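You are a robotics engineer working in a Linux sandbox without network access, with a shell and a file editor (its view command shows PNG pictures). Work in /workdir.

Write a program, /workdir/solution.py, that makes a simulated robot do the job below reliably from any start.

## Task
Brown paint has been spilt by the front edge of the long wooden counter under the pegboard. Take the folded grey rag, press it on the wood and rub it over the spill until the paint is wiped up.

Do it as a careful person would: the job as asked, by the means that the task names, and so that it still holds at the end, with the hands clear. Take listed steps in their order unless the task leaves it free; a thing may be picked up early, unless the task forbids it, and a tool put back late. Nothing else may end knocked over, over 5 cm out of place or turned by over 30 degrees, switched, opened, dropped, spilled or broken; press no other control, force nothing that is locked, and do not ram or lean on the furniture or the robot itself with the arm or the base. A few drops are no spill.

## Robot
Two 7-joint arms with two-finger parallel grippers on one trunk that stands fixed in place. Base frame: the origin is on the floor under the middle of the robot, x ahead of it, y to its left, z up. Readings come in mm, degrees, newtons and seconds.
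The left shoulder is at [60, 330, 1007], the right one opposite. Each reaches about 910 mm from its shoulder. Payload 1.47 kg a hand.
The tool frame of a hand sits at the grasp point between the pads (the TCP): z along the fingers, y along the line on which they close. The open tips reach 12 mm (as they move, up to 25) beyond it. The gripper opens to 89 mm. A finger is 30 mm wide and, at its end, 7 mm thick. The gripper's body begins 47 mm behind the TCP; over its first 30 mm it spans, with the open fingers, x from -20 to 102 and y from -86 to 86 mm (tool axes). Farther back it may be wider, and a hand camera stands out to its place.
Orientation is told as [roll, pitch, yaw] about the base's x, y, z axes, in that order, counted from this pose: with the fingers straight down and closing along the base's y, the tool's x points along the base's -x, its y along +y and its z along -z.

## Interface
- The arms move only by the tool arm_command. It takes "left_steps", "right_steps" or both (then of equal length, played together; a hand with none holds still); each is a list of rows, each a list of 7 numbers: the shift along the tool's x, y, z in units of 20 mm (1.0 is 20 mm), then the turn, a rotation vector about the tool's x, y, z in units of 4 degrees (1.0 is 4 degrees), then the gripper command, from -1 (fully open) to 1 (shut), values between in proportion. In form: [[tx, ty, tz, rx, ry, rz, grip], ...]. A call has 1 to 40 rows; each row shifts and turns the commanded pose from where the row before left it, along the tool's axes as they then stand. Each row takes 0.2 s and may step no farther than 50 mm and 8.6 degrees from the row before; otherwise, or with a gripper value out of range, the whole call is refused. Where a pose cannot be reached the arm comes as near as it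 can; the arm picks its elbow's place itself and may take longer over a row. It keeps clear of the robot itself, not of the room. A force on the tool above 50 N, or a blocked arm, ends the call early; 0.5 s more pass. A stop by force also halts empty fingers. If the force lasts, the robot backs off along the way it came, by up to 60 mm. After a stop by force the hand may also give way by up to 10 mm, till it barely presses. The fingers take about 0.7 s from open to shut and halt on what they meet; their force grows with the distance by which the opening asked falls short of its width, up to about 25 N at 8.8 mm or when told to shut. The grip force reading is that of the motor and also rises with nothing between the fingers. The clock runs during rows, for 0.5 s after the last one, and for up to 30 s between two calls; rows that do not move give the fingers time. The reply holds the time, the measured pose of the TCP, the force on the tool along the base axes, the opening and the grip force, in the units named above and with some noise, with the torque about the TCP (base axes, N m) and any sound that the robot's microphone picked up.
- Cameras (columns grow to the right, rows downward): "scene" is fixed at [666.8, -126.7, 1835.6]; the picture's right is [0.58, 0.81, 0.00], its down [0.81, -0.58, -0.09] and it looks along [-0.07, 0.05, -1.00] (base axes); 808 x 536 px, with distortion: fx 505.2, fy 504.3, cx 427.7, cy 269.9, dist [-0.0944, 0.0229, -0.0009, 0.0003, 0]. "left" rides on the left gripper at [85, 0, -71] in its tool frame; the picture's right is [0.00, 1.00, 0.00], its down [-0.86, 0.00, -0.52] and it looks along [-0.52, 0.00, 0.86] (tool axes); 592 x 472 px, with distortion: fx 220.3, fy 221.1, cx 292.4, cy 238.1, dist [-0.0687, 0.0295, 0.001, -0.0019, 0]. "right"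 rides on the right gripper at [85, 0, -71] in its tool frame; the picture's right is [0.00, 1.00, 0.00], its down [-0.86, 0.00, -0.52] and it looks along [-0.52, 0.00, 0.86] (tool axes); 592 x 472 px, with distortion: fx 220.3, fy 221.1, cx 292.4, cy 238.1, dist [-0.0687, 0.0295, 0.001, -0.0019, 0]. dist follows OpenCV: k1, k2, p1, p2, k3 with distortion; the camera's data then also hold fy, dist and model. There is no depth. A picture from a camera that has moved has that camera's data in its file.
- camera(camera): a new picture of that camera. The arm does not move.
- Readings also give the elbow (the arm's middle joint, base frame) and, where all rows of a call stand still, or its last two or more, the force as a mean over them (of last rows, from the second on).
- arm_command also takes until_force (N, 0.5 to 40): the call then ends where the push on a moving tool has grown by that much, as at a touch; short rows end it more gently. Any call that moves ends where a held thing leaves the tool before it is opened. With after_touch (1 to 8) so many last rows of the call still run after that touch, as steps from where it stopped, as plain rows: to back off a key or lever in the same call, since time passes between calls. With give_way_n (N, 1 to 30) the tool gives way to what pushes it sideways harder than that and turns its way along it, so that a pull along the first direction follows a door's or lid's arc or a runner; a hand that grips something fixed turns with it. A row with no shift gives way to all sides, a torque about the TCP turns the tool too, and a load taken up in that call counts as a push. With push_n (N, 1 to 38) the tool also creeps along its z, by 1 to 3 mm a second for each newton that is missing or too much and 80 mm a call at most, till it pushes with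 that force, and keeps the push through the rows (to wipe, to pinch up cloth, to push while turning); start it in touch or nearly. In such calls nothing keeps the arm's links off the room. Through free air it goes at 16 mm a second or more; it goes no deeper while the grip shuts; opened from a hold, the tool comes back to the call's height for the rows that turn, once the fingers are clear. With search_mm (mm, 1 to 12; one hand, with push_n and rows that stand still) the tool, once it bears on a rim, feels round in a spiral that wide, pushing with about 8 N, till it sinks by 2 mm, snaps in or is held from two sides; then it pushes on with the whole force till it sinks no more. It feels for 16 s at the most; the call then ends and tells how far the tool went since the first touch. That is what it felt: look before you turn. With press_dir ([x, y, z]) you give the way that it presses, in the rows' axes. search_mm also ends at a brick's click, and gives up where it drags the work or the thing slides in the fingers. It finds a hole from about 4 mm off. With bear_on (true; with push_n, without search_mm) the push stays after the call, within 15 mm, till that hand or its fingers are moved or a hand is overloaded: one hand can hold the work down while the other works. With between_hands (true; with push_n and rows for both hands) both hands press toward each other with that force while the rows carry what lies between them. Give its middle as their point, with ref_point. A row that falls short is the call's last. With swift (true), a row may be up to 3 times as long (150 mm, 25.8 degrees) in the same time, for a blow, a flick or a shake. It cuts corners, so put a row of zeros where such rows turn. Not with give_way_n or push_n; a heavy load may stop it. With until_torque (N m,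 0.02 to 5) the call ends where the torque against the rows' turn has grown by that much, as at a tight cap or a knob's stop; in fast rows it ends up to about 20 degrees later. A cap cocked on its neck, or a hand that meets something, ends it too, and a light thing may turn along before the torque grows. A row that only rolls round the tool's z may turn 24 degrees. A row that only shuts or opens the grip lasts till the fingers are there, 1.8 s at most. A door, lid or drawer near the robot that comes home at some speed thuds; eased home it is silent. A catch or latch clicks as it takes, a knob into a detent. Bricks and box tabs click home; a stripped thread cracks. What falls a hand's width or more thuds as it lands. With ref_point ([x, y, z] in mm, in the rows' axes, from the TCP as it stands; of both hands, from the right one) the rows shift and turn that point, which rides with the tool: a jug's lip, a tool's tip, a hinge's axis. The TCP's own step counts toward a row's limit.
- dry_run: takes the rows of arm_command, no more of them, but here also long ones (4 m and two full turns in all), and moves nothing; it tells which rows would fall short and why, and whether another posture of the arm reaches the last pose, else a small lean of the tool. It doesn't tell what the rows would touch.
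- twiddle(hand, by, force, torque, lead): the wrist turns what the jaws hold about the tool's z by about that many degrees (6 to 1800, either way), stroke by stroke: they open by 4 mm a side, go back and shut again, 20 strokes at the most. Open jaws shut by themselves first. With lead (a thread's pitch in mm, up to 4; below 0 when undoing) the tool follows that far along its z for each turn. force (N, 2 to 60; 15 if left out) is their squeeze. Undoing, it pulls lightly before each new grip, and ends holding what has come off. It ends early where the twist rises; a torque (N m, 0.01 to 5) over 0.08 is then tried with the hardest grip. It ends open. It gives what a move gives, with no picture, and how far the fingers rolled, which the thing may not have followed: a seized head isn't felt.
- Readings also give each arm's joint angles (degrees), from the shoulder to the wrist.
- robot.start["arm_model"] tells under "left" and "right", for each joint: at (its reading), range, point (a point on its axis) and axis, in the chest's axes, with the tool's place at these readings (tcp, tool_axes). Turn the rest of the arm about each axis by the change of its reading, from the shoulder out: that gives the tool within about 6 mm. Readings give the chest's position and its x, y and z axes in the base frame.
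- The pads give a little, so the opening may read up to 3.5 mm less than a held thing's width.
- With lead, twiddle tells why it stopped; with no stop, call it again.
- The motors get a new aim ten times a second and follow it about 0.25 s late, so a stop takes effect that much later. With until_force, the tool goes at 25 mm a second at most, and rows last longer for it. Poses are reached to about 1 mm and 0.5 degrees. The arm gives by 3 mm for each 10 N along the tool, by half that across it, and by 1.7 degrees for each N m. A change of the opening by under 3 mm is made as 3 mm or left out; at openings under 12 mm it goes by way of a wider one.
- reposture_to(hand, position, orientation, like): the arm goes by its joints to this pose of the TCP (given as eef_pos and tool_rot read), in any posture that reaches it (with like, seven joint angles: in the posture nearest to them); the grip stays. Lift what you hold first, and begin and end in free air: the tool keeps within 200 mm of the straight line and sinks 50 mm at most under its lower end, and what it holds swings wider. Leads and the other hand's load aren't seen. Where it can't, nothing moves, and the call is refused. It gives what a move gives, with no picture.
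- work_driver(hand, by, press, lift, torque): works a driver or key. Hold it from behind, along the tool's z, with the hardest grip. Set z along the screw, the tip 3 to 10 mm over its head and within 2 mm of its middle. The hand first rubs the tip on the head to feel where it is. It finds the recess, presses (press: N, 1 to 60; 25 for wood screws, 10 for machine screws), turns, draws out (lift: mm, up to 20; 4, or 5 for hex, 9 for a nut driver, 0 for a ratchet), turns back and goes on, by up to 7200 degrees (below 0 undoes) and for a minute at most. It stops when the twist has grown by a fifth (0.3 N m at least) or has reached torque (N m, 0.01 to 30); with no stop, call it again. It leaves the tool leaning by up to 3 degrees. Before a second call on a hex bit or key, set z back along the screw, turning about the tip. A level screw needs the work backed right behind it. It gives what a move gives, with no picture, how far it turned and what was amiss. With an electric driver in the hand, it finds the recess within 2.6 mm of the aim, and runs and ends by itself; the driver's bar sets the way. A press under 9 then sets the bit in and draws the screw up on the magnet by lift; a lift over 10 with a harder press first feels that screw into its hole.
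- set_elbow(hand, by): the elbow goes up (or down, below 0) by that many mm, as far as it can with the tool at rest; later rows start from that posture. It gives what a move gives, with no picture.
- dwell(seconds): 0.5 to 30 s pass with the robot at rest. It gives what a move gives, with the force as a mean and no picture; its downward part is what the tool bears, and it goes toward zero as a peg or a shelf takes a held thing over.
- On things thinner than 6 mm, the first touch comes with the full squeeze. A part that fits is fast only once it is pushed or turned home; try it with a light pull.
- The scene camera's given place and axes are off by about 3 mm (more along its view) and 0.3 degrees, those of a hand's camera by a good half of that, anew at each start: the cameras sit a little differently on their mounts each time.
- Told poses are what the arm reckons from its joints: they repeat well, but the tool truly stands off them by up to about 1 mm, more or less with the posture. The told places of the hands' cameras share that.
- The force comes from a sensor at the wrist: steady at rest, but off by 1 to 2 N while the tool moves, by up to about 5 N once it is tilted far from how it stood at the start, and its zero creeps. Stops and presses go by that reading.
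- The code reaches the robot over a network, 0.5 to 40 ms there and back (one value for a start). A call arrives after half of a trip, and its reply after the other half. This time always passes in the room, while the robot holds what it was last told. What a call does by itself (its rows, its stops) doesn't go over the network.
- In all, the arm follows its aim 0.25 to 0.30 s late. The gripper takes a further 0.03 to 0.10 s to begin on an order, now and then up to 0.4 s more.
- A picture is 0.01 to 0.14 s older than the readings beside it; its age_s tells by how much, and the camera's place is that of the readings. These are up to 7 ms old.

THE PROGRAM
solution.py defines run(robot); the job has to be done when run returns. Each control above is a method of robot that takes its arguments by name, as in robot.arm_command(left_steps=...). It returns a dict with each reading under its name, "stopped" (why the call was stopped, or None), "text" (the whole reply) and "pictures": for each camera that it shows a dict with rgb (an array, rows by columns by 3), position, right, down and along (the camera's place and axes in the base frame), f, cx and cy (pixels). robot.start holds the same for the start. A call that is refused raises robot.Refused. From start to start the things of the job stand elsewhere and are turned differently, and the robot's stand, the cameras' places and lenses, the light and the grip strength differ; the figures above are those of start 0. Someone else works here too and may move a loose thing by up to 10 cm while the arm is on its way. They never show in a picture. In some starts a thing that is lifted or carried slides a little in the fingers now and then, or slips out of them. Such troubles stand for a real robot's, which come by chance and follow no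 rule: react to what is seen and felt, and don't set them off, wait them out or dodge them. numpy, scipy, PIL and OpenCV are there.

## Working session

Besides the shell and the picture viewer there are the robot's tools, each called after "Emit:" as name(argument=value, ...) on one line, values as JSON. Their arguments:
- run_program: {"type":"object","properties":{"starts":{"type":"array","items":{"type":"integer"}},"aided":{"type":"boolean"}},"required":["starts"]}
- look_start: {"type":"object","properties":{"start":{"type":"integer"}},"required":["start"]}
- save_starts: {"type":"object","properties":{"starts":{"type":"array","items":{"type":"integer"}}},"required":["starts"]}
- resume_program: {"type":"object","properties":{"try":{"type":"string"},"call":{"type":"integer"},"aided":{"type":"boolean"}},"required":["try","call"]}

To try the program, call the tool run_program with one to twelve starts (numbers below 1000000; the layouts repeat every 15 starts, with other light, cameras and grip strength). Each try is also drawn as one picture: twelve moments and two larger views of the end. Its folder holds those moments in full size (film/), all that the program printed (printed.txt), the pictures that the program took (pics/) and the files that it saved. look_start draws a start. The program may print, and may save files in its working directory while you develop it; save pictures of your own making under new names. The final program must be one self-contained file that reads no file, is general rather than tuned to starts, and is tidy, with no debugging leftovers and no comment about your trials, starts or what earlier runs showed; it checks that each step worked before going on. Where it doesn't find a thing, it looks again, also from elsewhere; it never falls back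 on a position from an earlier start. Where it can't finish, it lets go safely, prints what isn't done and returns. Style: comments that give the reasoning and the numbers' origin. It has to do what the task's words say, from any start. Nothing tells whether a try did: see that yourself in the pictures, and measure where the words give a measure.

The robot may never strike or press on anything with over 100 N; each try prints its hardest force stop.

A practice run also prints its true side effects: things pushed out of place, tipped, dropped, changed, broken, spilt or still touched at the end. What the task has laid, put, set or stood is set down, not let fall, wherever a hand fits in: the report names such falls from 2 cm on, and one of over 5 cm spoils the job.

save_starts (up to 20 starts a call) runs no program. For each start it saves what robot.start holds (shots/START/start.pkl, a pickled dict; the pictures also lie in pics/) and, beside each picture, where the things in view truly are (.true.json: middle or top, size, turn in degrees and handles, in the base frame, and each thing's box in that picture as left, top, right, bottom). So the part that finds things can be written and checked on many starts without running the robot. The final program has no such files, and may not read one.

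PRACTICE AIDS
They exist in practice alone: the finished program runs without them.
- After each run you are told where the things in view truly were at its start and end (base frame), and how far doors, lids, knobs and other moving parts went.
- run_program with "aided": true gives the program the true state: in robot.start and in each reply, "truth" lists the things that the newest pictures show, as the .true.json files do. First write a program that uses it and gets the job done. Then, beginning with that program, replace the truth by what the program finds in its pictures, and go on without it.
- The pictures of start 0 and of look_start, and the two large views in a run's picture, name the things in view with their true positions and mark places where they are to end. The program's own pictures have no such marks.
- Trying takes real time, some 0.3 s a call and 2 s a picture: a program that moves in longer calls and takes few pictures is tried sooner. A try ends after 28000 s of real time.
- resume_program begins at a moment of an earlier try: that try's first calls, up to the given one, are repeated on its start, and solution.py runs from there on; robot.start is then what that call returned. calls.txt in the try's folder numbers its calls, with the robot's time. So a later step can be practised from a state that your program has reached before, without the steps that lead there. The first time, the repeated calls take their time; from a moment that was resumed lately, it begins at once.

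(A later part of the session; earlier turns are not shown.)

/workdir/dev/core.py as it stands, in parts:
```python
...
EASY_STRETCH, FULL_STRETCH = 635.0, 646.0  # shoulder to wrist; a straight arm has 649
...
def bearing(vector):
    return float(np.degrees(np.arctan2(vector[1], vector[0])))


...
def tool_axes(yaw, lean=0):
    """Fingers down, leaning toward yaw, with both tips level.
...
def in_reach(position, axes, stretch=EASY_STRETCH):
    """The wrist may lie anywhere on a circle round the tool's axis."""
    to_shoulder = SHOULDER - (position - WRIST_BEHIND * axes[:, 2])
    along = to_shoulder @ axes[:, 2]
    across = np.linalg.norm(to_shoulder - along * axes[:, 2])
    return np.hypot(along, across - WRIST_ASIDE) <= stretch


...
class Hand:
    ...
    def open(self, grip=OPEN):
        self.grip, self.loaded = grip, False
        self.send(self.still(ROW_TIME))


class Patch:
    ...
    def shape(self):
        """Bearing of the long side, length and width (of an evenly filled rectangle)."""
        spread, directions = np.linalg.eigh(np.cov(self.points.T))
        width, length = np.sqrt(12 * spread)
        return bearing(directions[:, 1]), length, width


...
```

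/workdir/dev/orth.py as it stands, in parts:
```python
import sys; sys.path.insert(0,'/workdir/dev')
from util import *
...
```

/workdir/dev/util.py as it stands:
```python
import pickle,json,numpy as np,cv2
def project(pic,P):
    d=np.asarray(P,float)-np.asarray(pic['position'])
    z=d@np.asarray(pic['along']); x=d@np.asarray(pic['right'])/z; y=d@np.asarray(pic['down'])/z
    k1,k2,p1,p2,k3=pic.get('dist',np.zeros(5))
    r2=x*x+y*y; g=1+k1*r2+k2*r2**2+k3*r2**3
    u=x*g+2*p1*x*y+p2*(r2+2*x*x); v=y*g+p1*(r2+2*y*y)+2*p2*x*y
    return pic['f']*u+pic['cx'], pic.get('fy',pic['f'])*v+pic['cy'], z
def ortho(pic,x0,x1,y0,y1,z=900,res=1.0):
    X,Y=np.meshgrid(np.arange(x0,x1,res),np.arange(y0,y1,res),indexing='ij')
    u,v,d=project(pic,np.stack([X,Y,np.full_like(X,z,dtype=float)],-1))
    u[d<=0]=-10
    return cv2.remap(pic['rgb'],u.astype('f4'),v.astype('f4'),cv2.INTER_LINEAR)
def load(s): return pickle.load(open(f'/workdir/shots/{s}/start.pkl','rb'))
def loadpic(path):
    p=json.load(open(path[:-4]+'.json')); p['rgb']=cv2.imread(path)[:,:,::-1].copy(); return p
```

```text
#38 t=76.8 touch<lay_down n=0 p=[523.0, -241.0, 940.0] r=[0.0, 0.0, -180.0] F=[0.4, 0.8, 2.6] w=14.1 el=[121.0, -317.0, 1298.0] 
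#39 t=85.3 press<rub n=40 p=[560.0, -153.0, 936.0] r=[-0.0, 1.0, -180.0] F=[0.5, 3.9, 12.2] w=14.5 el=[168.0, -291.0, 1282.0] 
#40 t=93.9 press<rub n=40 p=[629.0, -38.0, 936.0] r=[-0.0, 0.0, -180.0] F=[-4.0, 0.2, 11.8] w=14.1 el=[250.0, -235.0, 1215.0] 
#41 t=98.6 press<rub n=21 p=[631.0, -240.0, 936.0] r=[-0.0, 1.0, -180.0] F=[0.5, 3.8, 12.1] w=14.5 el=[215.0, -302.0, 1260.0] 
#42 t=100.2 move<lift n=5 p=[630.0, -242.0, 1051.0] r=[0.0, -1.0, 180.0] F=[0.4, 0.2, -0.9] w=14.1 el=[213.0, -302.0, 1261.0] 
#43 t=101.7 move<look_for_paint n=4 p=[528.0, -262.0, 1091.0] r=[0.0, 0.0, 180.0] F=[0.0, 0.0, 0.0] w=14.1 el=[108.0, -323.0, 1301.0] 
#44 camera right picture<look_for_paint<wipe
#45 t=103.2 move<look_for_paint n=4 p=[528.0, -150.0, 1090.0] r=[0.0, 0.0, -180.0] F=[0.2, -0.4, -0.6] w=14.1 el=[132.0, -304.0, 1295.0] 
#46 camera right picture<look_for_paint<wipe
#47 t=104.7 move<look_for_paint n=4 p=[529.0, -33.0, 1091.0] r=[0.0, 0.0, -180.0] F=[0.0, -0.5, 0.1] w=14.1 el=[177.0, -265.0, 1273.0] 
#48 camera right picture<look_for_paint<wipe
After pass 2, 0 mm2 of paint show.
#49 t=106.7 move<lay_down n=6 p=[694.0, -82.0, 1050.0] r=[-0.0, 10.0, 180.0] F=[-0.1, 0.4, -0.9] w=14.1 el=[269.0, -249.0, 1203.0] 
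#50 t=114.7 touch<lay_down n=40 p=[696.0, -212.0, 940.0] r=[0.0, 0.0, 180.0] F=[-0.1, -0.7, 3.0] w=14.1 el=[277.0, -295.0, 1208.0] stopped in row 38 (right hand): the force on the tool changed by as much as was asked; the commanded pose now lies on the row's line, as far along as the tool got
#51 t=115.8 touch<lay_down n=0 p=[696.0, -212.0, 940.0] r=[0.0, 0.0, 180.0] F=[0.1, -0.6, 2.9] w=14.1 el=[277.0, -295.0, 1208.0] 
#52 t=116.9 open<let_go n=1 p=[695.0, -211.0, 939.0] r=[0.0, -0.0, -180.0] F=[0.1, -0.6, 0.6] w=57.1 el=[277.0, -295.0, 1207.0] 
#53 t=118.5 move<lift n=5 p=[694.0, -211.0, 1059.0] r=[0.0, 4.0, 180.0] F=[0.5, -0.3, 0.0] w=57.1 el=[267.0, -294.0, 1218.0] 
#54 t=120.8 move<stand_back n=9 p=[464.0, -232.0, 1142.0] r=[-0.0, -0.0, -180.0] F=[0.5, -0.7, 0.1] w=57.1 el=[59.0, -326.0, 1305.0] 
The paint is wiped up and the rag lies on the counter.

start 12: the program ran to its end; ended at 122 s after 54 calls; force stops 0; side effects: none; picture: runs/013_start12/film.png
truly, at the start (base frame, mm): grey rag middle [901.0, -141.0, 906.0], its own corners [[962.0, -19.0, 903.0], [958.0, -20.0, 909.0], [955.0, -260.0, 909.0], [959.0, -260.0, 903.0]], 53% lying open; wire wheel middle [680.0, -370.0, 1050.0], turned to 0.0 degrees (shut 0.0, open 360.0); buffer switch middle [597.0, -520.0, 939.0], turned to -0.0 degrees (shut 0.0, open 50.0)
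truly, at the end (base frame, mm): grey rag middle [698.0, -131.0, 912.0], its own corners [[754.0, -56.0, 903.0], [755.0, -60.0, 909.0], [764.0, -122.0, 903.0], [764.0, -91.0, 903.0]], 29% lying open; wire wheel middle [680.0, -370.0, 1050.0], turned to 0.0 degrees (shut 0.0, open 360.0); buffer switch middle [597.0, -520.0, 939.0], turned to -0.0 degrees (shut 0.0, open 50.0)
truly, parts that move: wire wheel turns from 0 (shut) to 360 (open) degrees: 0 at the start, 0 to 0 on the way, 0 at the end; buffer switch turns from 0 (shut) to 50 (open) degrees: -0 at the start, -0 to -0 on the way, -0 at the end; buffing drawer slides from 0 (shut) to 340 (open) mm: 0 at the start, 0 to 0 on the way, 0 at the end; sandpaper drawer slides from 0 (shut) to 340 (open) mm: -0 at the start, -0 to -0 on the way, -0 at the end; drill feed lever turns from 0 (shut) to 120 (open) degrees: -0 at the start, -0 to -0 on the way, -0 at the end
7 t=76.2 touch<lay_down n=40 p=[523.0, -191.0, 939.0] r=[0.0, 0.0, 180.0] F=[0.2, 1.2, 3.1] w=11.5 el=[129.0, -306.0, 1296.0] stopped in row 37 (right hand): the force on the tool changed by as much as was asked; the commanded pose now lies on the row's line, as far along as the tool got
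#38 t=77.2 touch<lay_down n=0 p=[522.0, -191.0, 940.0] r=[0.0, 0.0, 180.0] F=[0.3, 1.1, 2.6] w=11.5 el=[129.0, -306.0, 1296.0] 
#39 t=85.8 press<rub n=40 p=[560.0, -102.0, 936.0] r=[-0.0, 1.0, 180.0] F=[0.6, 4.2, 11.6] w=11.5 el=[178.0, -272.0, 1274.0] 
#40 t=94.4 press<rub n=40 p=[630.0, -5.0, 936.0] r=[-0.0, 1.0, 180.0] F=[-0.2, 3.8, 11.0] w=11.5 el=[256.0, -217.0, 1200.0] 
#41 t=98.7 press<rub n=19 p=[631.0, -189.0, 936.0] r=[-0.0, 1.0, -180.0] F=[0.1, 4.2, 12.4] w=11.5 el=[219.0, -285.0, 1255.0] 
#42 t=100.5 move<lift n=5 p=[630.0, -192.0, 1048.0] r=[0.0, -1.0, 179.0] F=[0.3, 0.1, -0.4] w=11.5 el=[219.0, -286.0, 1255.0] 
#43 t=102.0 move<look_for_paint n=4 p=[528.0, -212.0, 1087.0] r=[0.0, -0.0, 180.0] F=[0.2, 0.0, -0.7] w=11.5 el=[116.0, -316.0, 1299.0] 
#44 camera right picture<look_for_paint<wipe
#45 t=103.4 move<look_for_paint n=4 p=[528.0, -100.0, 1086.0] r=[-0.0, -0.0, -180.0] F=[0.0, 0.2, -0.5] w=11.5 el=[149.0, -288.0, 1288.0] 
#46 camera right picture<look_for_paint<wipe
#47 t=104.9 move<look_for_paint n=4 p=[529.0, 16.0, 1088.0] r=[-0.0, -0.0, 180.0] F=[0.1, -0.3, -0.4] w=11.5 el=[197.0, -238.0, 1255.0] 
#48 camera right picture<look_for_paint<wipe
After pass 2, 7 mm2 of paint show.
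#49 t=107.6 move<lay_down n=6 p=[695.0, -33.0, 1048.0] r=[0.0, 14.0, 180.0] F=[0.1, 0.0, -0.6] w=11.5 el=[266.0, -227.0, 1195.0] 
#50 t=115.5 touch<lay_down n=40 p=[696.0, -162.0, 939.0] r=[-0.0, 0.0, 180.0] F=[-0.2, 0.2, 2.4] w=11.5 el=[283.0, -275.0, 1196.0] stopped in row 37 (right hand): the force on the tool changed by as much as was asked; the commanded pose now lies on the row's line, as far along as the tool got
#51 t=116.5 touch<lay_down n=0 p=[695.0, -163.0, 939.0] r=[-0.0, 0.0, 180.0] F=[0.5, 0.8, 2.4] w=11.5 el=[283.0, -276.0, 1197.0] 
#52 t=117.6 open<let_go n=1 p=[695.0, -162.0, 937.0] r=[0.0, 0.0, 179.0] F=[-0.3, -0.4, 0.7] w=57.7 el=[282.0, -275.0, 1197.0] 
#53 t=119.0 move<lift n=4 p=[695.0, -162.0, 1057.0] r=[0.0, 6.0, 180.0] F=[0.3, 0.1, -0.7] w=57.7 el=[270.0, -275.0, 1211.0] 
#54 t=121.5 move<stand_back n=9 p=[463.0, -181.0, 1137.0] r=[-0.0, 0.0, 180.0] F=[0.2, -0.2, 0.2] w=57.7 el=[68.0, -323.0, 1304.0] 
The paint is wiped up and the rag lies on the counter.

start 13: the program ran to its end; ended at 121 s after 54 calls; force stops 0; side effects: none; picture: runs/013_start13/film.png
truly, at the start (base frame, mm): grey rag middle [901.0, -141.0, 906.0], its own corners [[962.0, -19.0, 903.0], [958.0, -20.0, 909.0], [955.0, -260.0, 909.0], [959.0, -260.0, 903.0]], 53% lying open; drill chuck middle [735.0, 250.0, 1224.0], turned to 0.0 degrees (shut 0.0, open 360.0); wire wheel middle [680.0, -370.0, 1050.0], turned to 0.0 degrees (shut 0.0, open 360.0)
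truly, at the end (base frame, mm): grey rag middle [701.0, -127.0, 912.0], its own corners [[762.0, -63.0, 906.0], [760.0, -65.0, 912.0], [764.0, -106.0, 903.0], [762.0, -75.0, 903.0]], 29% lying open; wire wheel middle [680.0, -370.0, 1050.0], turned to 0.0 degrees (shut 0.0, open 360.0); drill chuck middle [735.0, 250.0, 1224.0], turned to 0.0 degrees (shut 0.0, open 360.0); buffer switch middle [597.0, -520.0, 939.0], turned to -0.0 degrees (shut 0.0, open 50.0)
truly, parts that move: drill chuck turns from 0 (shut) to 360 (open) degrees: 0 at the start, 0 to 0 on the way, 0 at the end; wire wheel turns from 0 (shut) to 360 (open) degrees: 0 at the start, 0 to 0 on the way, 0 at the end; buffer switch turns from 0 (shut) to 50 (open) degrees: -0 at the start, -0 to -0 on the way, -0 at the end; buffing drawer slides from 0 (shut) to 340 (open) mm: 0 at the start, 0 to 0 on the way, 0 at the end; sandpaper drawer slides from 0 (shut) to 340 (open) mm: -0 at the start, -0 to -0 on the way, -0 at the end; drill feed lever turns from 0 (shut) to 120 (open) degrees: -0 at the start, -0 to -0 on the way, -0 at the end
ay_down n=40 p=[525.0, -193.0, 940.0] r=[-0.0, 0.0, -180.0] F=[0.1, 0.3, 2.7] w=11.8 el=[131.0, -311.0, 1296.0] stopped in row 37 (right hand): the force on the tool changed by as much as was asked; the commanded pose now lies on the row's line, as far along as the tool got
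#38 t=77.8 touch<lay_down n=0 p=[525.0, -193.0, 940.0] r=[-0.0, 0.0, -180.0] F=[0.8, 0.0, 2.4] w=11.8 el=[132.0, -311.0, 1295.0] 
#39 t=86.3 press<rub n=40 p=[562.0, -102.0, 936.0] r=[-1.0, 0.0, -180.0] F=[0.4, 4.0, 11.9] w=11.8 el=[186.0, -286.0, 1273.0] 
#40 t=94.8 press<rub n=40 p=[631.0, -4.0, 936.0] r=[-1.0, 0.0, -180.0] F=[0.6, 3.7, 11.5] w=11.8 el=[266.0, -230.0, 1197.0] 
#41 t=99.2 press<rub n=19 p=[634.0, -188.0, 936.0] r=[-1.0, 0.0, -180.0] F=[-0.4, 3.9, 12.2] w=11.8 el=[226.0, -300.0, 1252.0] 
#42 t=100.8 move<lift n=5 p=[632.0, -191.0, 1052.0] r=[1.0, -0.0, -180.0] F=[-0.2, -0.4, -0.2] w=11.5 el=[224.0, -297.0, 1253.0] 
#43 t=102.3 move<look_for_paint n=4 p=[529.0, -213.0, 1090.0] r=[0.0, 0.0, -180.0] F=[0.1, 0.1, 0.0] w=11.5 el=[117.0, -316.0, 1299.0] 
#44 camera right picture<look_for_paint<wipe
#45 t=103.8 move<look_for_paint n=4 p=[528.0, -100.0, 1091.0] r=[-0.0, 0.0, -180.0] F=[0.2, -0.1, -0.5] w=11.5 el=[150.0, -294.0, 1288.0] 
#46 camera right picture<look_for_paint<wipe
#47 t=105.2 move<look_for_paint n=4 p=[528.0, 15.0, 1092.0] r=[0.0, 0.0, -180.0] F=[0.3, -0.3, 0.2] w=11.5 el=[203.0, -246.0, 1254.0] 
#48 camera right picture<look_for_paint<wipe
After pass 2, 9 mm2 of paint show.
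#49 t=107.2 move<lay_down n=6 p=[695.0, -32.0, 1049.0] r=[0.0, 14.0, -180.0] F=[0.2, 0.1, -0.8] w=11.5 el=[272.0, -233.0, 1192.0] 
#50 t=115.2 touch<lay_down n=40 p=[697.0, -161.0, 941.0] r=[0.0, 0.0, -180.0] F=[-0.2, -0.1, 2.3] w=11.5 el=[288.0, -285.0, 1193.0] stopped in row 37 (right hand): the force on the tool changed by as much as was asked; the commanded pose now lies on the row's line, as far along as the tool got
#51 t=116.2 touch<lay_down n=0 p=[697.0, -161.0, 941.0] r=[0.0, 0.0, -180.0] F=[-0.2, -0.3, 2.3] w=11.5 el=[288.0, -285.0, 1193.0] 
#52 t=117.3 open<let_go n=1 p=[696.0, -161.0, 940.0] r=[0.0, -0.0, -180.0] F=[0.3, -0.5, 0.1] w=57.7 el=[289.0, -285.0, 1192.0] 
#53 t=118.9 move<lift n=5 p=[696.0, -161.0, 1060.0] r=[-0.0, 6.0, -180.0] F=[0.2, -0.4, -0.5] w=57.7 el=[274.0, -283.0, 1209.0] 
#54 t=121.2 move<stand_back n=9 p=[464.0, -184.0, 1140.0] r=[-0.0, 0.0, -180.0] F=[0.8, -0.6, -0.5] w=57.7 el=[66.0, -319.0, 1304.0] 
The paint is wiped up and the rag lies on the counter.

start 14: the program ran to its end; ended at 127 s after 54 calls; force stops 0; side effects: none; picture: runs/013_start14/film.png
truly, at the start (base frame, mm): grey rag middle [901.0, -141.0, 906.0], its own corners [[962.0, -19.0, 903.0], [958.0, -20.0, 909.0], [955.0, -260.0, 909.0], [959.0, -260.0, 903.0]], 53% lying open; wire wheel middle [680.0, -370.0, 1050.0], turned to 0.0 degrees (shut 0.0, open 360.0); buffer switch middle [597.0, -520.0, 939.0], turned to -0.0 degrees (shut 0.0, open 50.0); drill chuck middle [735.0, 250.0, 1224.0], turned to 0.0 degrees (shut 0.0, open 360.0)
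truly, at the end (base frame, mm): grey rag middle [702.0, -135.0, 913.0], its own corners [[772.0, -79.0, 908.0], [763.0, -86.0, 926.0], [765.0, -133.0, 903.0], [763.0, -89.0, 903.0]], 29% lying open; wire wheel middle [680.0, -370.0, 1050.0], turned to 0.0 degrees (shut 0.0, open 360.0); drill chuck middle [735.0, 250.0, 1224.0], turned to 0.0 degrees (shut 0.0, open 360.0)
truly, parts that move: wire wheel turns from 0 (shut) to 360 (open) degrees: 0 at the start, 0 to 0 on the way, 0 at the end; buffer switch turns from 0 (shut) to 50 (open) degrees: -0 at the start, -0 to -0 on the way, -0 at the end; drill chuck turns from 0 (shut) to 360 (open) degrees: 0 at the start, 0 to 0 on the way, 0 at the end; buffing drawer slides from 0 (shut) to 340 (open) mm: 0 at the start, 0 to 0 on the way, 0 at the end; sandpaper drawer slides from 0 (shut) to 340 (open) mm: -0 at the start, -0 to -0 on the way, -0 at the end; drill feed lever turns from 0 (shut) to 120 (open) degrees: -0 at the start, -0 to -0 on the way, -0 at the end
7 t=81.0 touch<lay_down n=40 p=[523.0, -190.0, 941.0] r=[-0.0, 0.0, 180.0] F=[0.5, 0.8, 3.0] w=13.9 el=[129.0, -306.0, 1295.0] stopped in row 36 (right hand): the force on the tool changed by as much as was asked; the commanded pose now lies on the row's line, as far along as the tool got
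#38 t=82.0 touch<lay_down n=0 p=[523.0, -190.0, 941.0] r=[-0.0, 0.0, 180.0] F=[1.2, 0.6, 2.7] w=13.9 el=[129.0, -307.0, 1296.0] 
#39 t=90.6 press<rub n=40 p=[558.0, -100.0, 937.0] r=[-1.0, 1.0, -180.0] F=[-0.1, 4.5, 12.3] w=14.3 el=[177.0, -273.0, 1275.0] 
#40 t=99.2 press<rub n=40 p=[626.0, 6.0, 937.0] r=[-1.0, 0.0, -180.0] F=[-0.7, 3.5, 11.2] w=13.9 el=[257.0, -213.0, 1197.0] 
#41 t=103.8 press<rub n=20 p=[628.0, -185.0, 937.0] r=[-0.0, 1.0, -180.0] F=[0.9, 4.1, 11.8] w=14.3 el=[218.0, -285.0, 1255.0] 
#42 t=105.5 move<lift n=5 p=[627.0, -189.0, 1049.0] r=[1.0, -0.0, 180.0] F=[0.2, 0.2, 0.3] w=13.9 el=[217.0, -286.0, 1256.0] 
#43 t=107.0 move<look_for_paint n=4 p=[527.0, -211.0, 1088.0] r=[0.0, -0.0, 180.0] F=[0.3, 0.3, 0.1] w=13.9 el=[116.0, -316.0, 1299.0] 
#44 camera right picture<look_for_paint<wipe
#45 t=108.7 move<look_for_paint n=4 p=[527.0, -100.0, 1088.0] r=[-0.0, 0.0, -180.0] F=[0.3, 0.1, -0.5] w=13.9 el=[146.0, -290.0, 1289.0] 
#46 camera right picture<look_for_paint<wipe
#47 t=111.0 move<look_for_paint n=4 p=[526.0, 14.0, 1088.0] r=[-0.0, 0.0, -180.0] F=[0.4, 0.2, 0.0] w=13.9 el=[193.0, -241.0, 1258.0] 
#48 camera right picture<look_for_paint<wipe
After pass 2, 0 mm2 of paint show.
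#49 t=112.9 move<lay_down n=6 p=[693.0, -32.0, 1048.0] r=[0.0, 14.0, -180.0] F=[0.8, -0.1, -0.4] w=13.9 el=[266.0, -227.0, 1196.0] 
#50 t=120.7 touch<lay_down n=40 p=[692.0, -160.0, 940.0] r=[-0.0, 1.0, 180.0] F=[0.5, 1.3, 3.1] w=13.9 el=[279.0, -277.0, 1202.0] stopped in row 36 (right hand): the force on the tool changed by as much as was asked; the commanded pose now lies on the row's line, as far along as the tool got
#51 t=121.7 touch<lay_down n=0 p=[692.0, -160.0, 940.0] r=[-0.0, 1.0, 180.0] F=[0.2, 1.3, 3.0] w=13.9 el=[279.0, -277.0, 1202.0] 
#52 t=122.9 open<let_go n=1 p=[692.0, -161.0, 939.0] r=[-0.0, 0.0, 180.0] F=[0.3, -0.2, 0.9] w=57.5 el=[280.0, -277.0, 1201.0] 
#53 t=124.4 move<lift n=4 p=[691.0, -161.0, 1057.0] r=[0.0, 4.0, -180.0] F=[0.3, 0.0, 0.2] w=57.5 el=[276.0, -273.0, 1203.0] 
#54 t=126.8 move<stand_back n=9 p=[461.0, -182.0, 1137.0] r=[-0.0, 0.0, 180.0] F=[0.0, 0.4, 0.2] w=57.5 el=[66.0, -324.0, 1305.0] 
The paint is wiped up and the rag lies on the counter.
```

```bash
cd /workdir; cat > dev/ends.py <<'E'
"""end views (the two large ones of film.png) of several runs"""
import sys,cv2,numpy as np
ims=[]
for d in sys.argv[1:]:
    f=cv2.imread(d+'/film.png')[600:]
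    f=cv2.resize(f,(800,250),interpolation=cv2.INTER_AREA)
    cv2.putText(f,d.split('/')[1],(4,16),0,.55,(0,255,0),2); ims.append(f)
if len(ims)%2: ims.append(ims[0]*0)
cv2.imwrite('dev/ends.png',np.vstack([np.hstack(ims[i:i+2]) for i in range(0,len(ims),2)]))
E
cat > dev/resid.py <<'E'
"""last left/right residue views merged, per run"""
import sys,glob,re; sys.path.insert(0,'/workdir/dev')
from util import *
ims=[]
for d in sys.argv[1:]:
    y=float(re.search(r'at \[\s*\S+\s+(\S+)',open(d+'/printed.txt').read()).group(1))
    ps=[loadpic(f) for f in sorted(glob.glob(d+'/pics/*_right.png'))]
    L=[p for p in ps if p['position'][0]<660 and p['position'][2]>1140]
    a=[p for p in L if p['position'][1]<y-100][-1]; b=[p for p in L if p['position'][1]>y+100][-1]
    oa,ob=(ortho(p,445,690,y-180,y+180,res=.7) for p in (a,b)); h=oa.shape[1]//2
    o=np.hstack([ob[:,:h],oa[:,h:]])[:,:,::-1].copy()
    cv2.putText(o,d.split('/')[1],(4,o.shape[0]-6),0,.5,(0,255,255),1); ims.append(o[:350,:514])
while len(ims)%3: ims.append(ims[0]*0)
cv2.imwrite('dev/resid.png',np.vstack([np.hstack(ims[i:i+3]) for i in range(0,len(ims),3)]))
E
D=$(ls -d runs/013_start* | sort -V); python3 dev/ends.py $D; python3 dev/resid.py $D; grep -h -E "After|Spill" runs/013_*/printed.txt | paste - - - | cut -c1-200
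```

```text
Spill of 4236 mm2 at [572. -50. 901.], 63 mm from the edge.	After pass 1, 178 mm2 of paint show.	After pass 2, 15 mm2 of paint show.
Spill of 4196 mm2 at [ 570. -150.  901.], 63 mm from the edge.	After pass 1, 98 mm2 of paint show.	After pass 2, 0 mm2 of paint show.
Spill of 4245 mm2 at [ 570. -100.  897.], 63 mm from the edge.	After pass 1, 147 mm2 of paint show.	After pass 2, 7 mm2 of paint show.
Spill of 4214 mm2 at [ 571. -100.  901.], 64 mm from the edge.	After pass 1, 140 mm2 of paint show.	After pass 2, 9 mm2 of paint show.
Spill of 4206 mm2 at [ 568. -100.  898.], 62 mm from the edge.	After pass 1, 133 mm2 of paint show.	After pass 2, 0 mm2 of paint show.
Spill of 4216 mm2 at [ 571. -148.  900.], 64 mm from the edge.	After pass 1, 44 mm2 of paint show.	After pass 2, 0 mm2 of paint show.
Spill of 4235 mm2 at [568. -99. 897.], 64 mm from the edge.	After pass 1, 243 mm2 of paint show.	After pass 2, 4 mm2 of paint show.
Spill of 4232 mm2 at [ 572. -100.  900.], 62 mm from the edge.	After pass 1, 113 mm2 of paint show.	After pass 2, 0 mm2 of paint show.
Spill of 4211 mm2 at [571. -98. 899.], 63 mm from the edge.	After pass 1, 103 mm2 of paint show.	After pass 2, 3 mm2 of paint show.
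Spill of 4270 mm2 at [ 570. -102.  900.], 63 mm from the edge.	After pass 1, 31 mm2 of paint show.	After pass 2, 0 mm2 of paint show.
Spill of 4244 mm2 at [ 572. -100.  901.], 62 mm from the edge.	After pass 1, 189 mm2 of paint show.	After pass 2, 10 mm2 of paint show.
Spill of 4268 mm2 at [ 572. -147.  898.], 64 mm from the edge.	After pass 1, 59 mm2 of paint show.	After pass 2, 0 mm2 of paint show.
```

View /workdir/dev/resid.png

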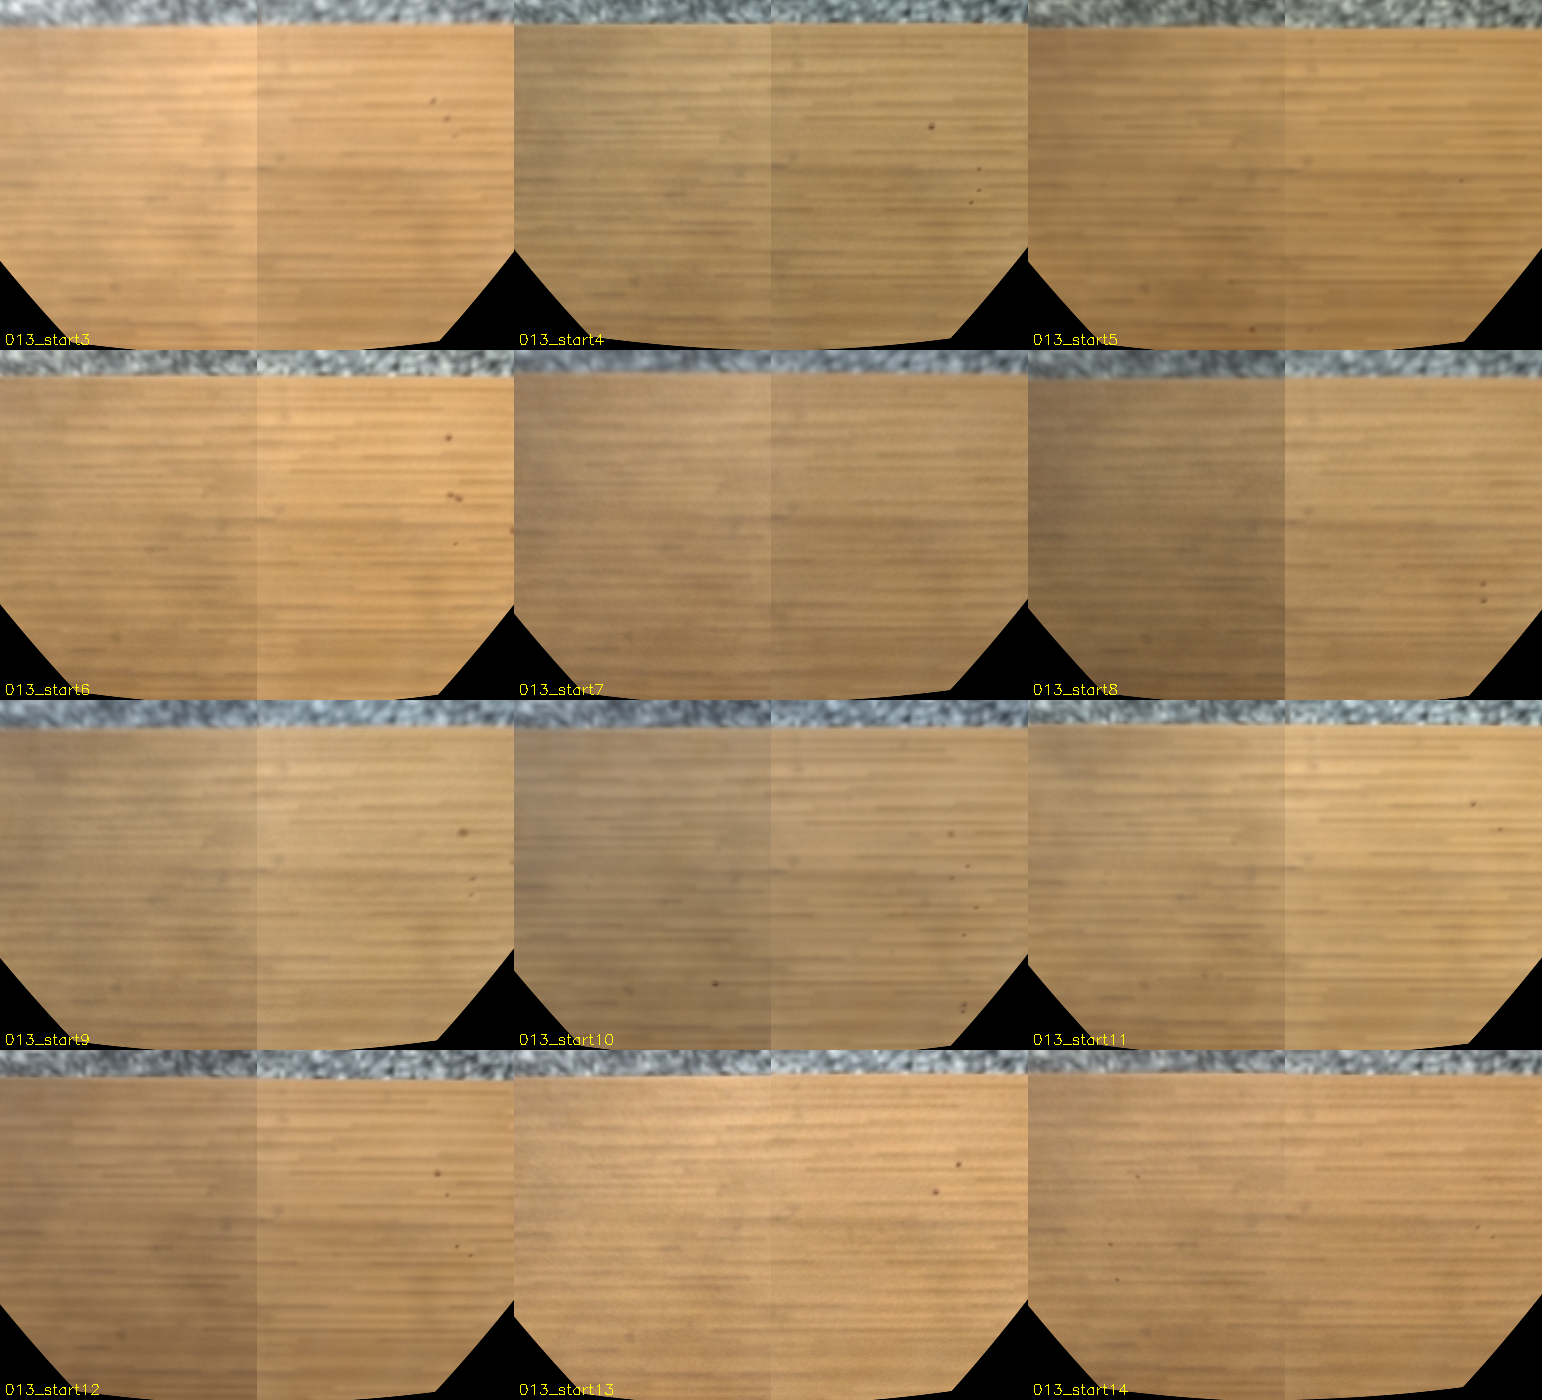

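View /workdir/dev/ends.png

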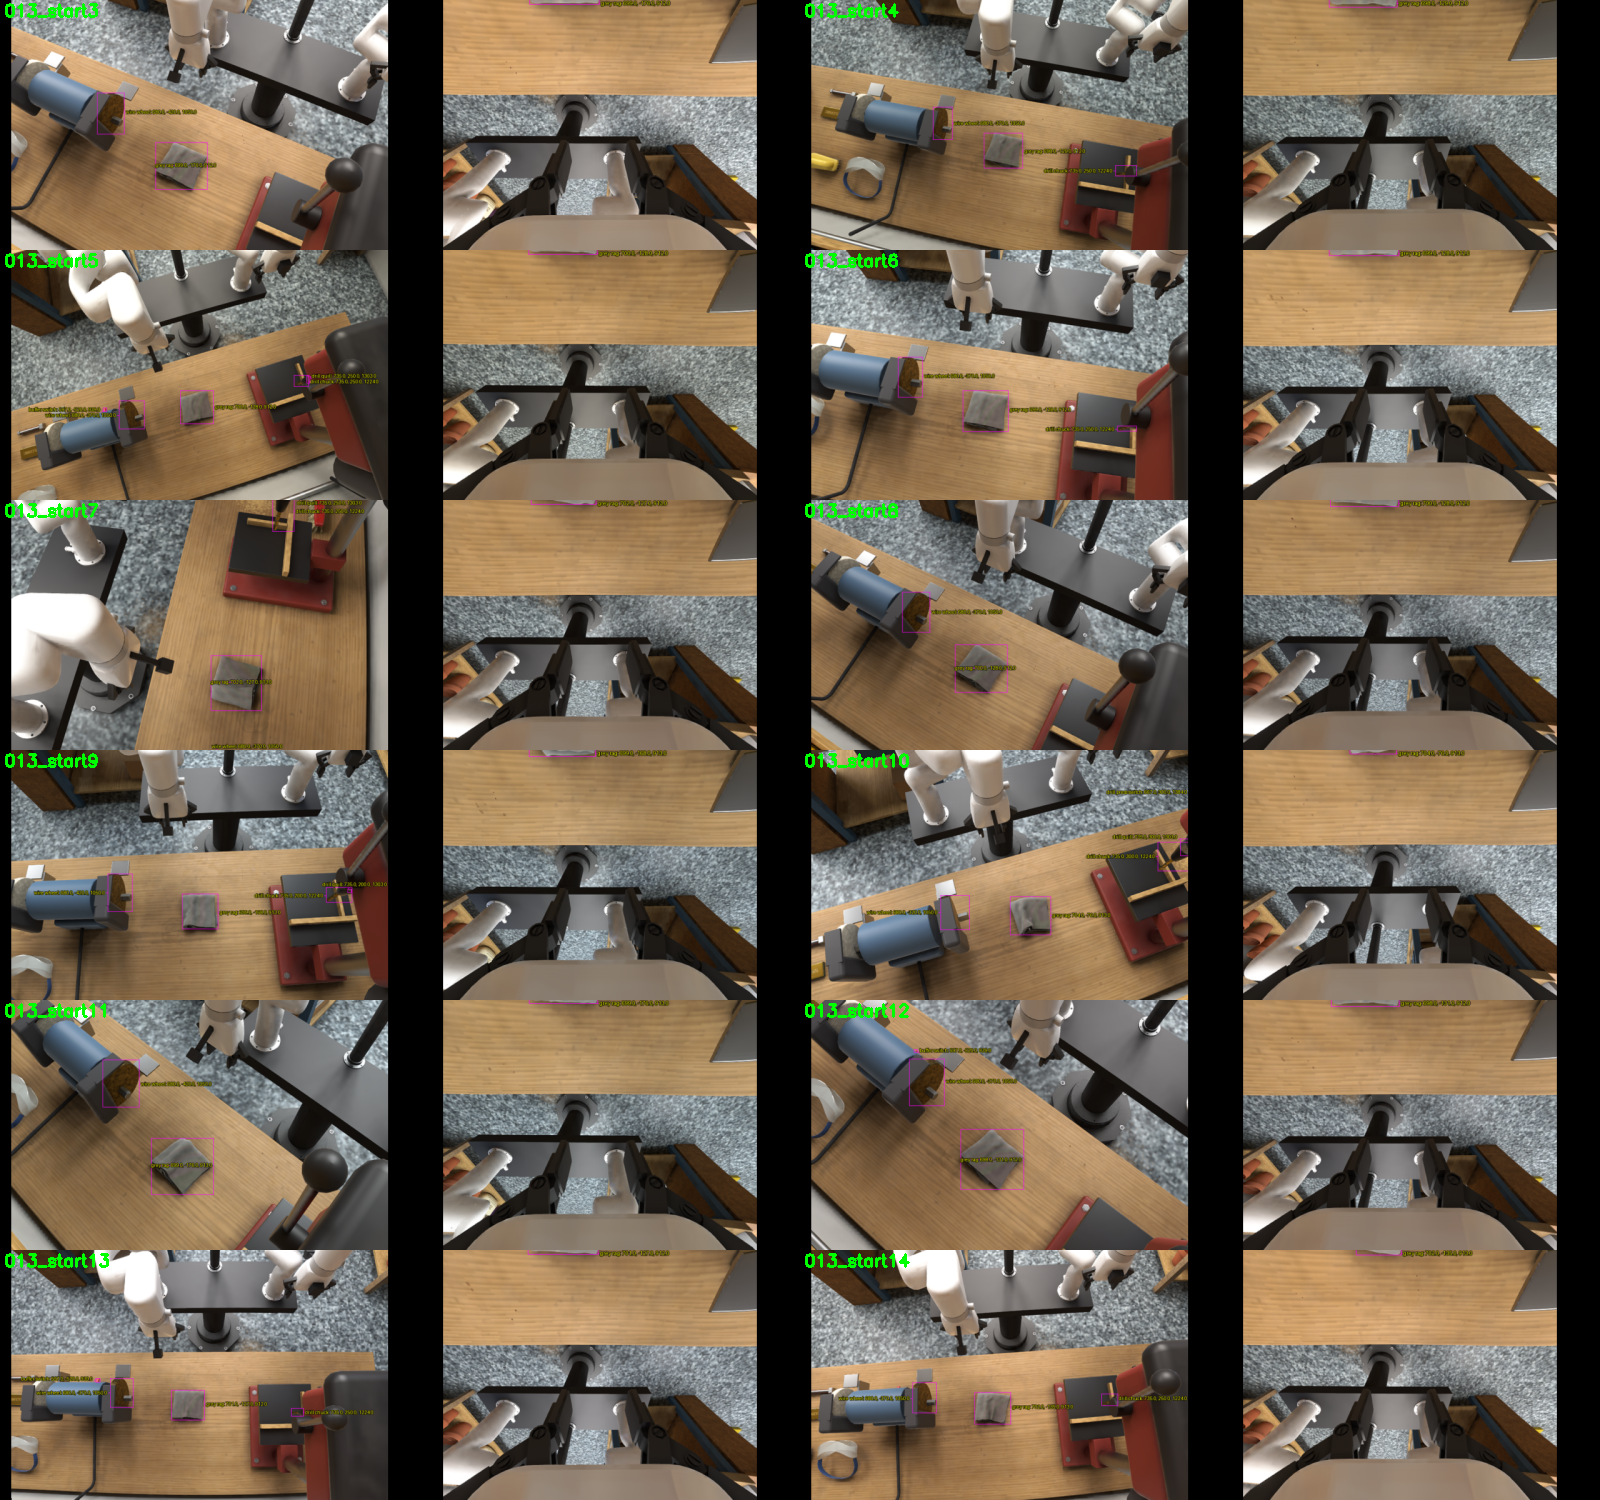

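```bash
cd /workdir; cat > dev/t6.py <<'E'
import sys; sys.path.insert(0,'dev')
import core, numpy as np
from core import *
for y in (-300,-200,-100,0):
  for h in (70,20):
    out=[]
    for lean in (40,50,60,65,70,75,80):
        xs=[x for x in range(700,1100) if in_reach(np.array([x,y,900.+h]),tool_axes(bearing(np.array([x-60,y+330])),lean),FULL_STRETCH)]
        out.append((lean,max(xs)))
    print(y,h,out)
E
python3 dev/t6.py; cat dev/lib.py | head -60; python3 - <<'E'
import pickle
d=pickle.load(open('/workdir/shots/0/start.pkl','rb')); print(d.keys()); 
import json; print(d['arm_model']['right'])
E
```

```text
-300 70 [(40, 914), (50, 940), (60, 957), (65, 961), (70, 963), (75, 962), (80, 958)]
-300 20 [(40, 920), (50, 943), (60, 956), (65, 959), (70, 959), (75, 956), (80, 950)]
-200 70 [(40, 904), (50, 931), (60, 948), (65, 952), (70, 954), (75, 953), (80, 949)]
-200 20 [(40, 910), (50, 934), (60, 947), (65, 950), (70, 950), (75, 947), (80, 941)]
-100 70 [(40, 883), (50, 910), (60, 927), (65, 932), (70, 933), (75, 932), (80, 928)]
-100 20 [(40, 889), (50, 913), (60, 927), (65, 930), (70, 929), (75, 927), (80, 921)]
0 70 [(40, 848), (50, 876), (60, 894), (65, 899), (70, 901), (75, 900), (80, 895)]
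0 20 [(40, 855), (50, 880), (60, 894), (65, 897), (70, 897), (75, 894), (80, 888)]
import numpy as np, cv2
from scipy.spatial.transform import Rotation as Rot
R0=np.diag([-1.,1.,-1.])
def frame(heading,tilt,spin=0):
    h,t=np.radians([heading,tilt])
    z=np.array([np.sin(t)*np.cos(h),np.sin(t)*np.sin(h),-np.cos(t)])
    x=np.array([np.cos(t)*np.cos(h),np.cos(t)*np.sin(h),np.sin(t)])
    return np.column_stack([x,np.cross(z,x),z])@Rot.from_euler('z',spin,degrees=True).as_matrix()
def rpy(R): return Rot.from_matrix(R@R0.T).as_euler('xyz',degrees=True).tolist()
class Arm:
    def __init__(s,robot,side,grip=-1):
        s.robot,s.side,s.grip,s.r=robot,side,grip,robot.start
    @property
    def p(s): return np.array(s.r[s.side+'_eef_pos'])
    @property
    def R(s): return Rot.from_euler('xyz',s.r[s.side+'_tool_rot'],degrees=True).as_matrix()@R0
    def rows(s,way,step=35,turn=7):
        p,R,out=s.p,s.R,[]
        for q,Q in way:
            q=np.asarray(q,float); Q=R if Q is None else Q
            rv=Rot.from_matrix(R.T@Q).as_rotvec(degrees=True)
            n=max(1,int(np.ceil(max(np.linalg.norm(q-p)/step,np.linalg.norm(rv)/turn))))
            d=(q-p)/n
            for i in range(n):
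                out.append([*(R.T@d/20),*(rv/n/4),s.grip]); R=R@Rot.from_rotvec(rv/n,degrees=True).as_matrix()
            p=q
        return [[float(v) for v in r] for r in out]
    def log(s,tag):
        r=s.r;k=s.side
        print(f"{tag:14s} t={r['t']:.1f} p={r[k+'_eef_pos']} rot={r[k+'_tool_rot']} F={r[k+'_force']} w={r[k+'_grip_width']} g={r[k+'_grasp_force']} j={r[k+'_joint angles']} stop={r['stopped']}")
        extra=[l for l in r['text'].split('\n') if not l.startswith(('t:','left_','right_','chest','left joints','right joints'))]
        if extra: print('      ',extra)
    def send(s,rows,tag='',**kw):
        for i in range(0,len(rows),40):
            s.r=s.robot.arm_command(**{s.side+'_steps':rows[i:i+40]},**kw)
            s.log(tag)
            if s.r['stopped']: break
        return s.r
    def go(s,p,R=None,tag='go',step=35,turn=7,**kw): return s.send(s.rows([(p,R)],step,turn),tag,**kw)
    def hold(s,grip,n=1,tag='grip',**kw):
        s.grip=grip
        return s.send([[0,0,0,0,0,0,grip]]*n,tag,**kw)
    def down(s): return (s.R.T@np.array([0,0,-1.])).tolist()
    def snap(s,*cams):
        for c in cams:
            r=s.robot.camera(camera=c)
        for th in r.get('truth') or []:
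            if 'rag' in th.get('name',''): print('   snap',{k:v for k,v in th.items() if k!='name'})
        return r
dict_keys(['stopped', 'text', 't', 'left_eef_pos', 'left_tool_rot', 'left_force', 'left_ft_torque', 'left_grip_width', 'left_grasp_force', 'left_joint angles', 'left_elbow', 'right_eef_pos', 'right_tool_rot', 'right_force', 'right_ft_torque', 'right_grip_width', 'right_grasp_force', 'right_joint angles', 'right_elbow', 'chest position', 'chest axes', 'pictures', 'arm_model'])
{'at': [87.96, -45.41, -46.74, 118.21, -31.41, 95.64, -132.1], 'range': [[-175.0, 175.0], [-116.0, 118.0], [-175.0, 175.0], [-3.0, 181.0], [-175.0, 175.0], [-95.0, 178.0], [-175.0, 175.0]], 'point': [[60.0, -330.0, 0.0], [60.0, -330.0, 0.0], [52.6, -538.5, 205.7], [91.7, -514.7, 231.3], [346.2, -294.1, 330.8], [346.2, -294.1, 330.8], [397.2, -237.8, 233.8]], 'axis': [[0.0, 0.0, 1.0], [-0.9994, 0.0356, 0.0], [-0.0254, -0.7117, 0.702], [-0.6667, 0.5353, 0.5186], [0.6684, 0.7373, 0.0983], [-0.7409, 0.6716, 0.0], [0.0, 0.0, -1.0]], 'slides': [False, False, False, False, False, False, False], 'tcp': [397.2, -237.8, 84.0], 'tool_axes': [[-1.0, 0.0016, 0.0], [0.0016, 1.0, 0.0], [0.0, 0.0, -1.0]]}
```

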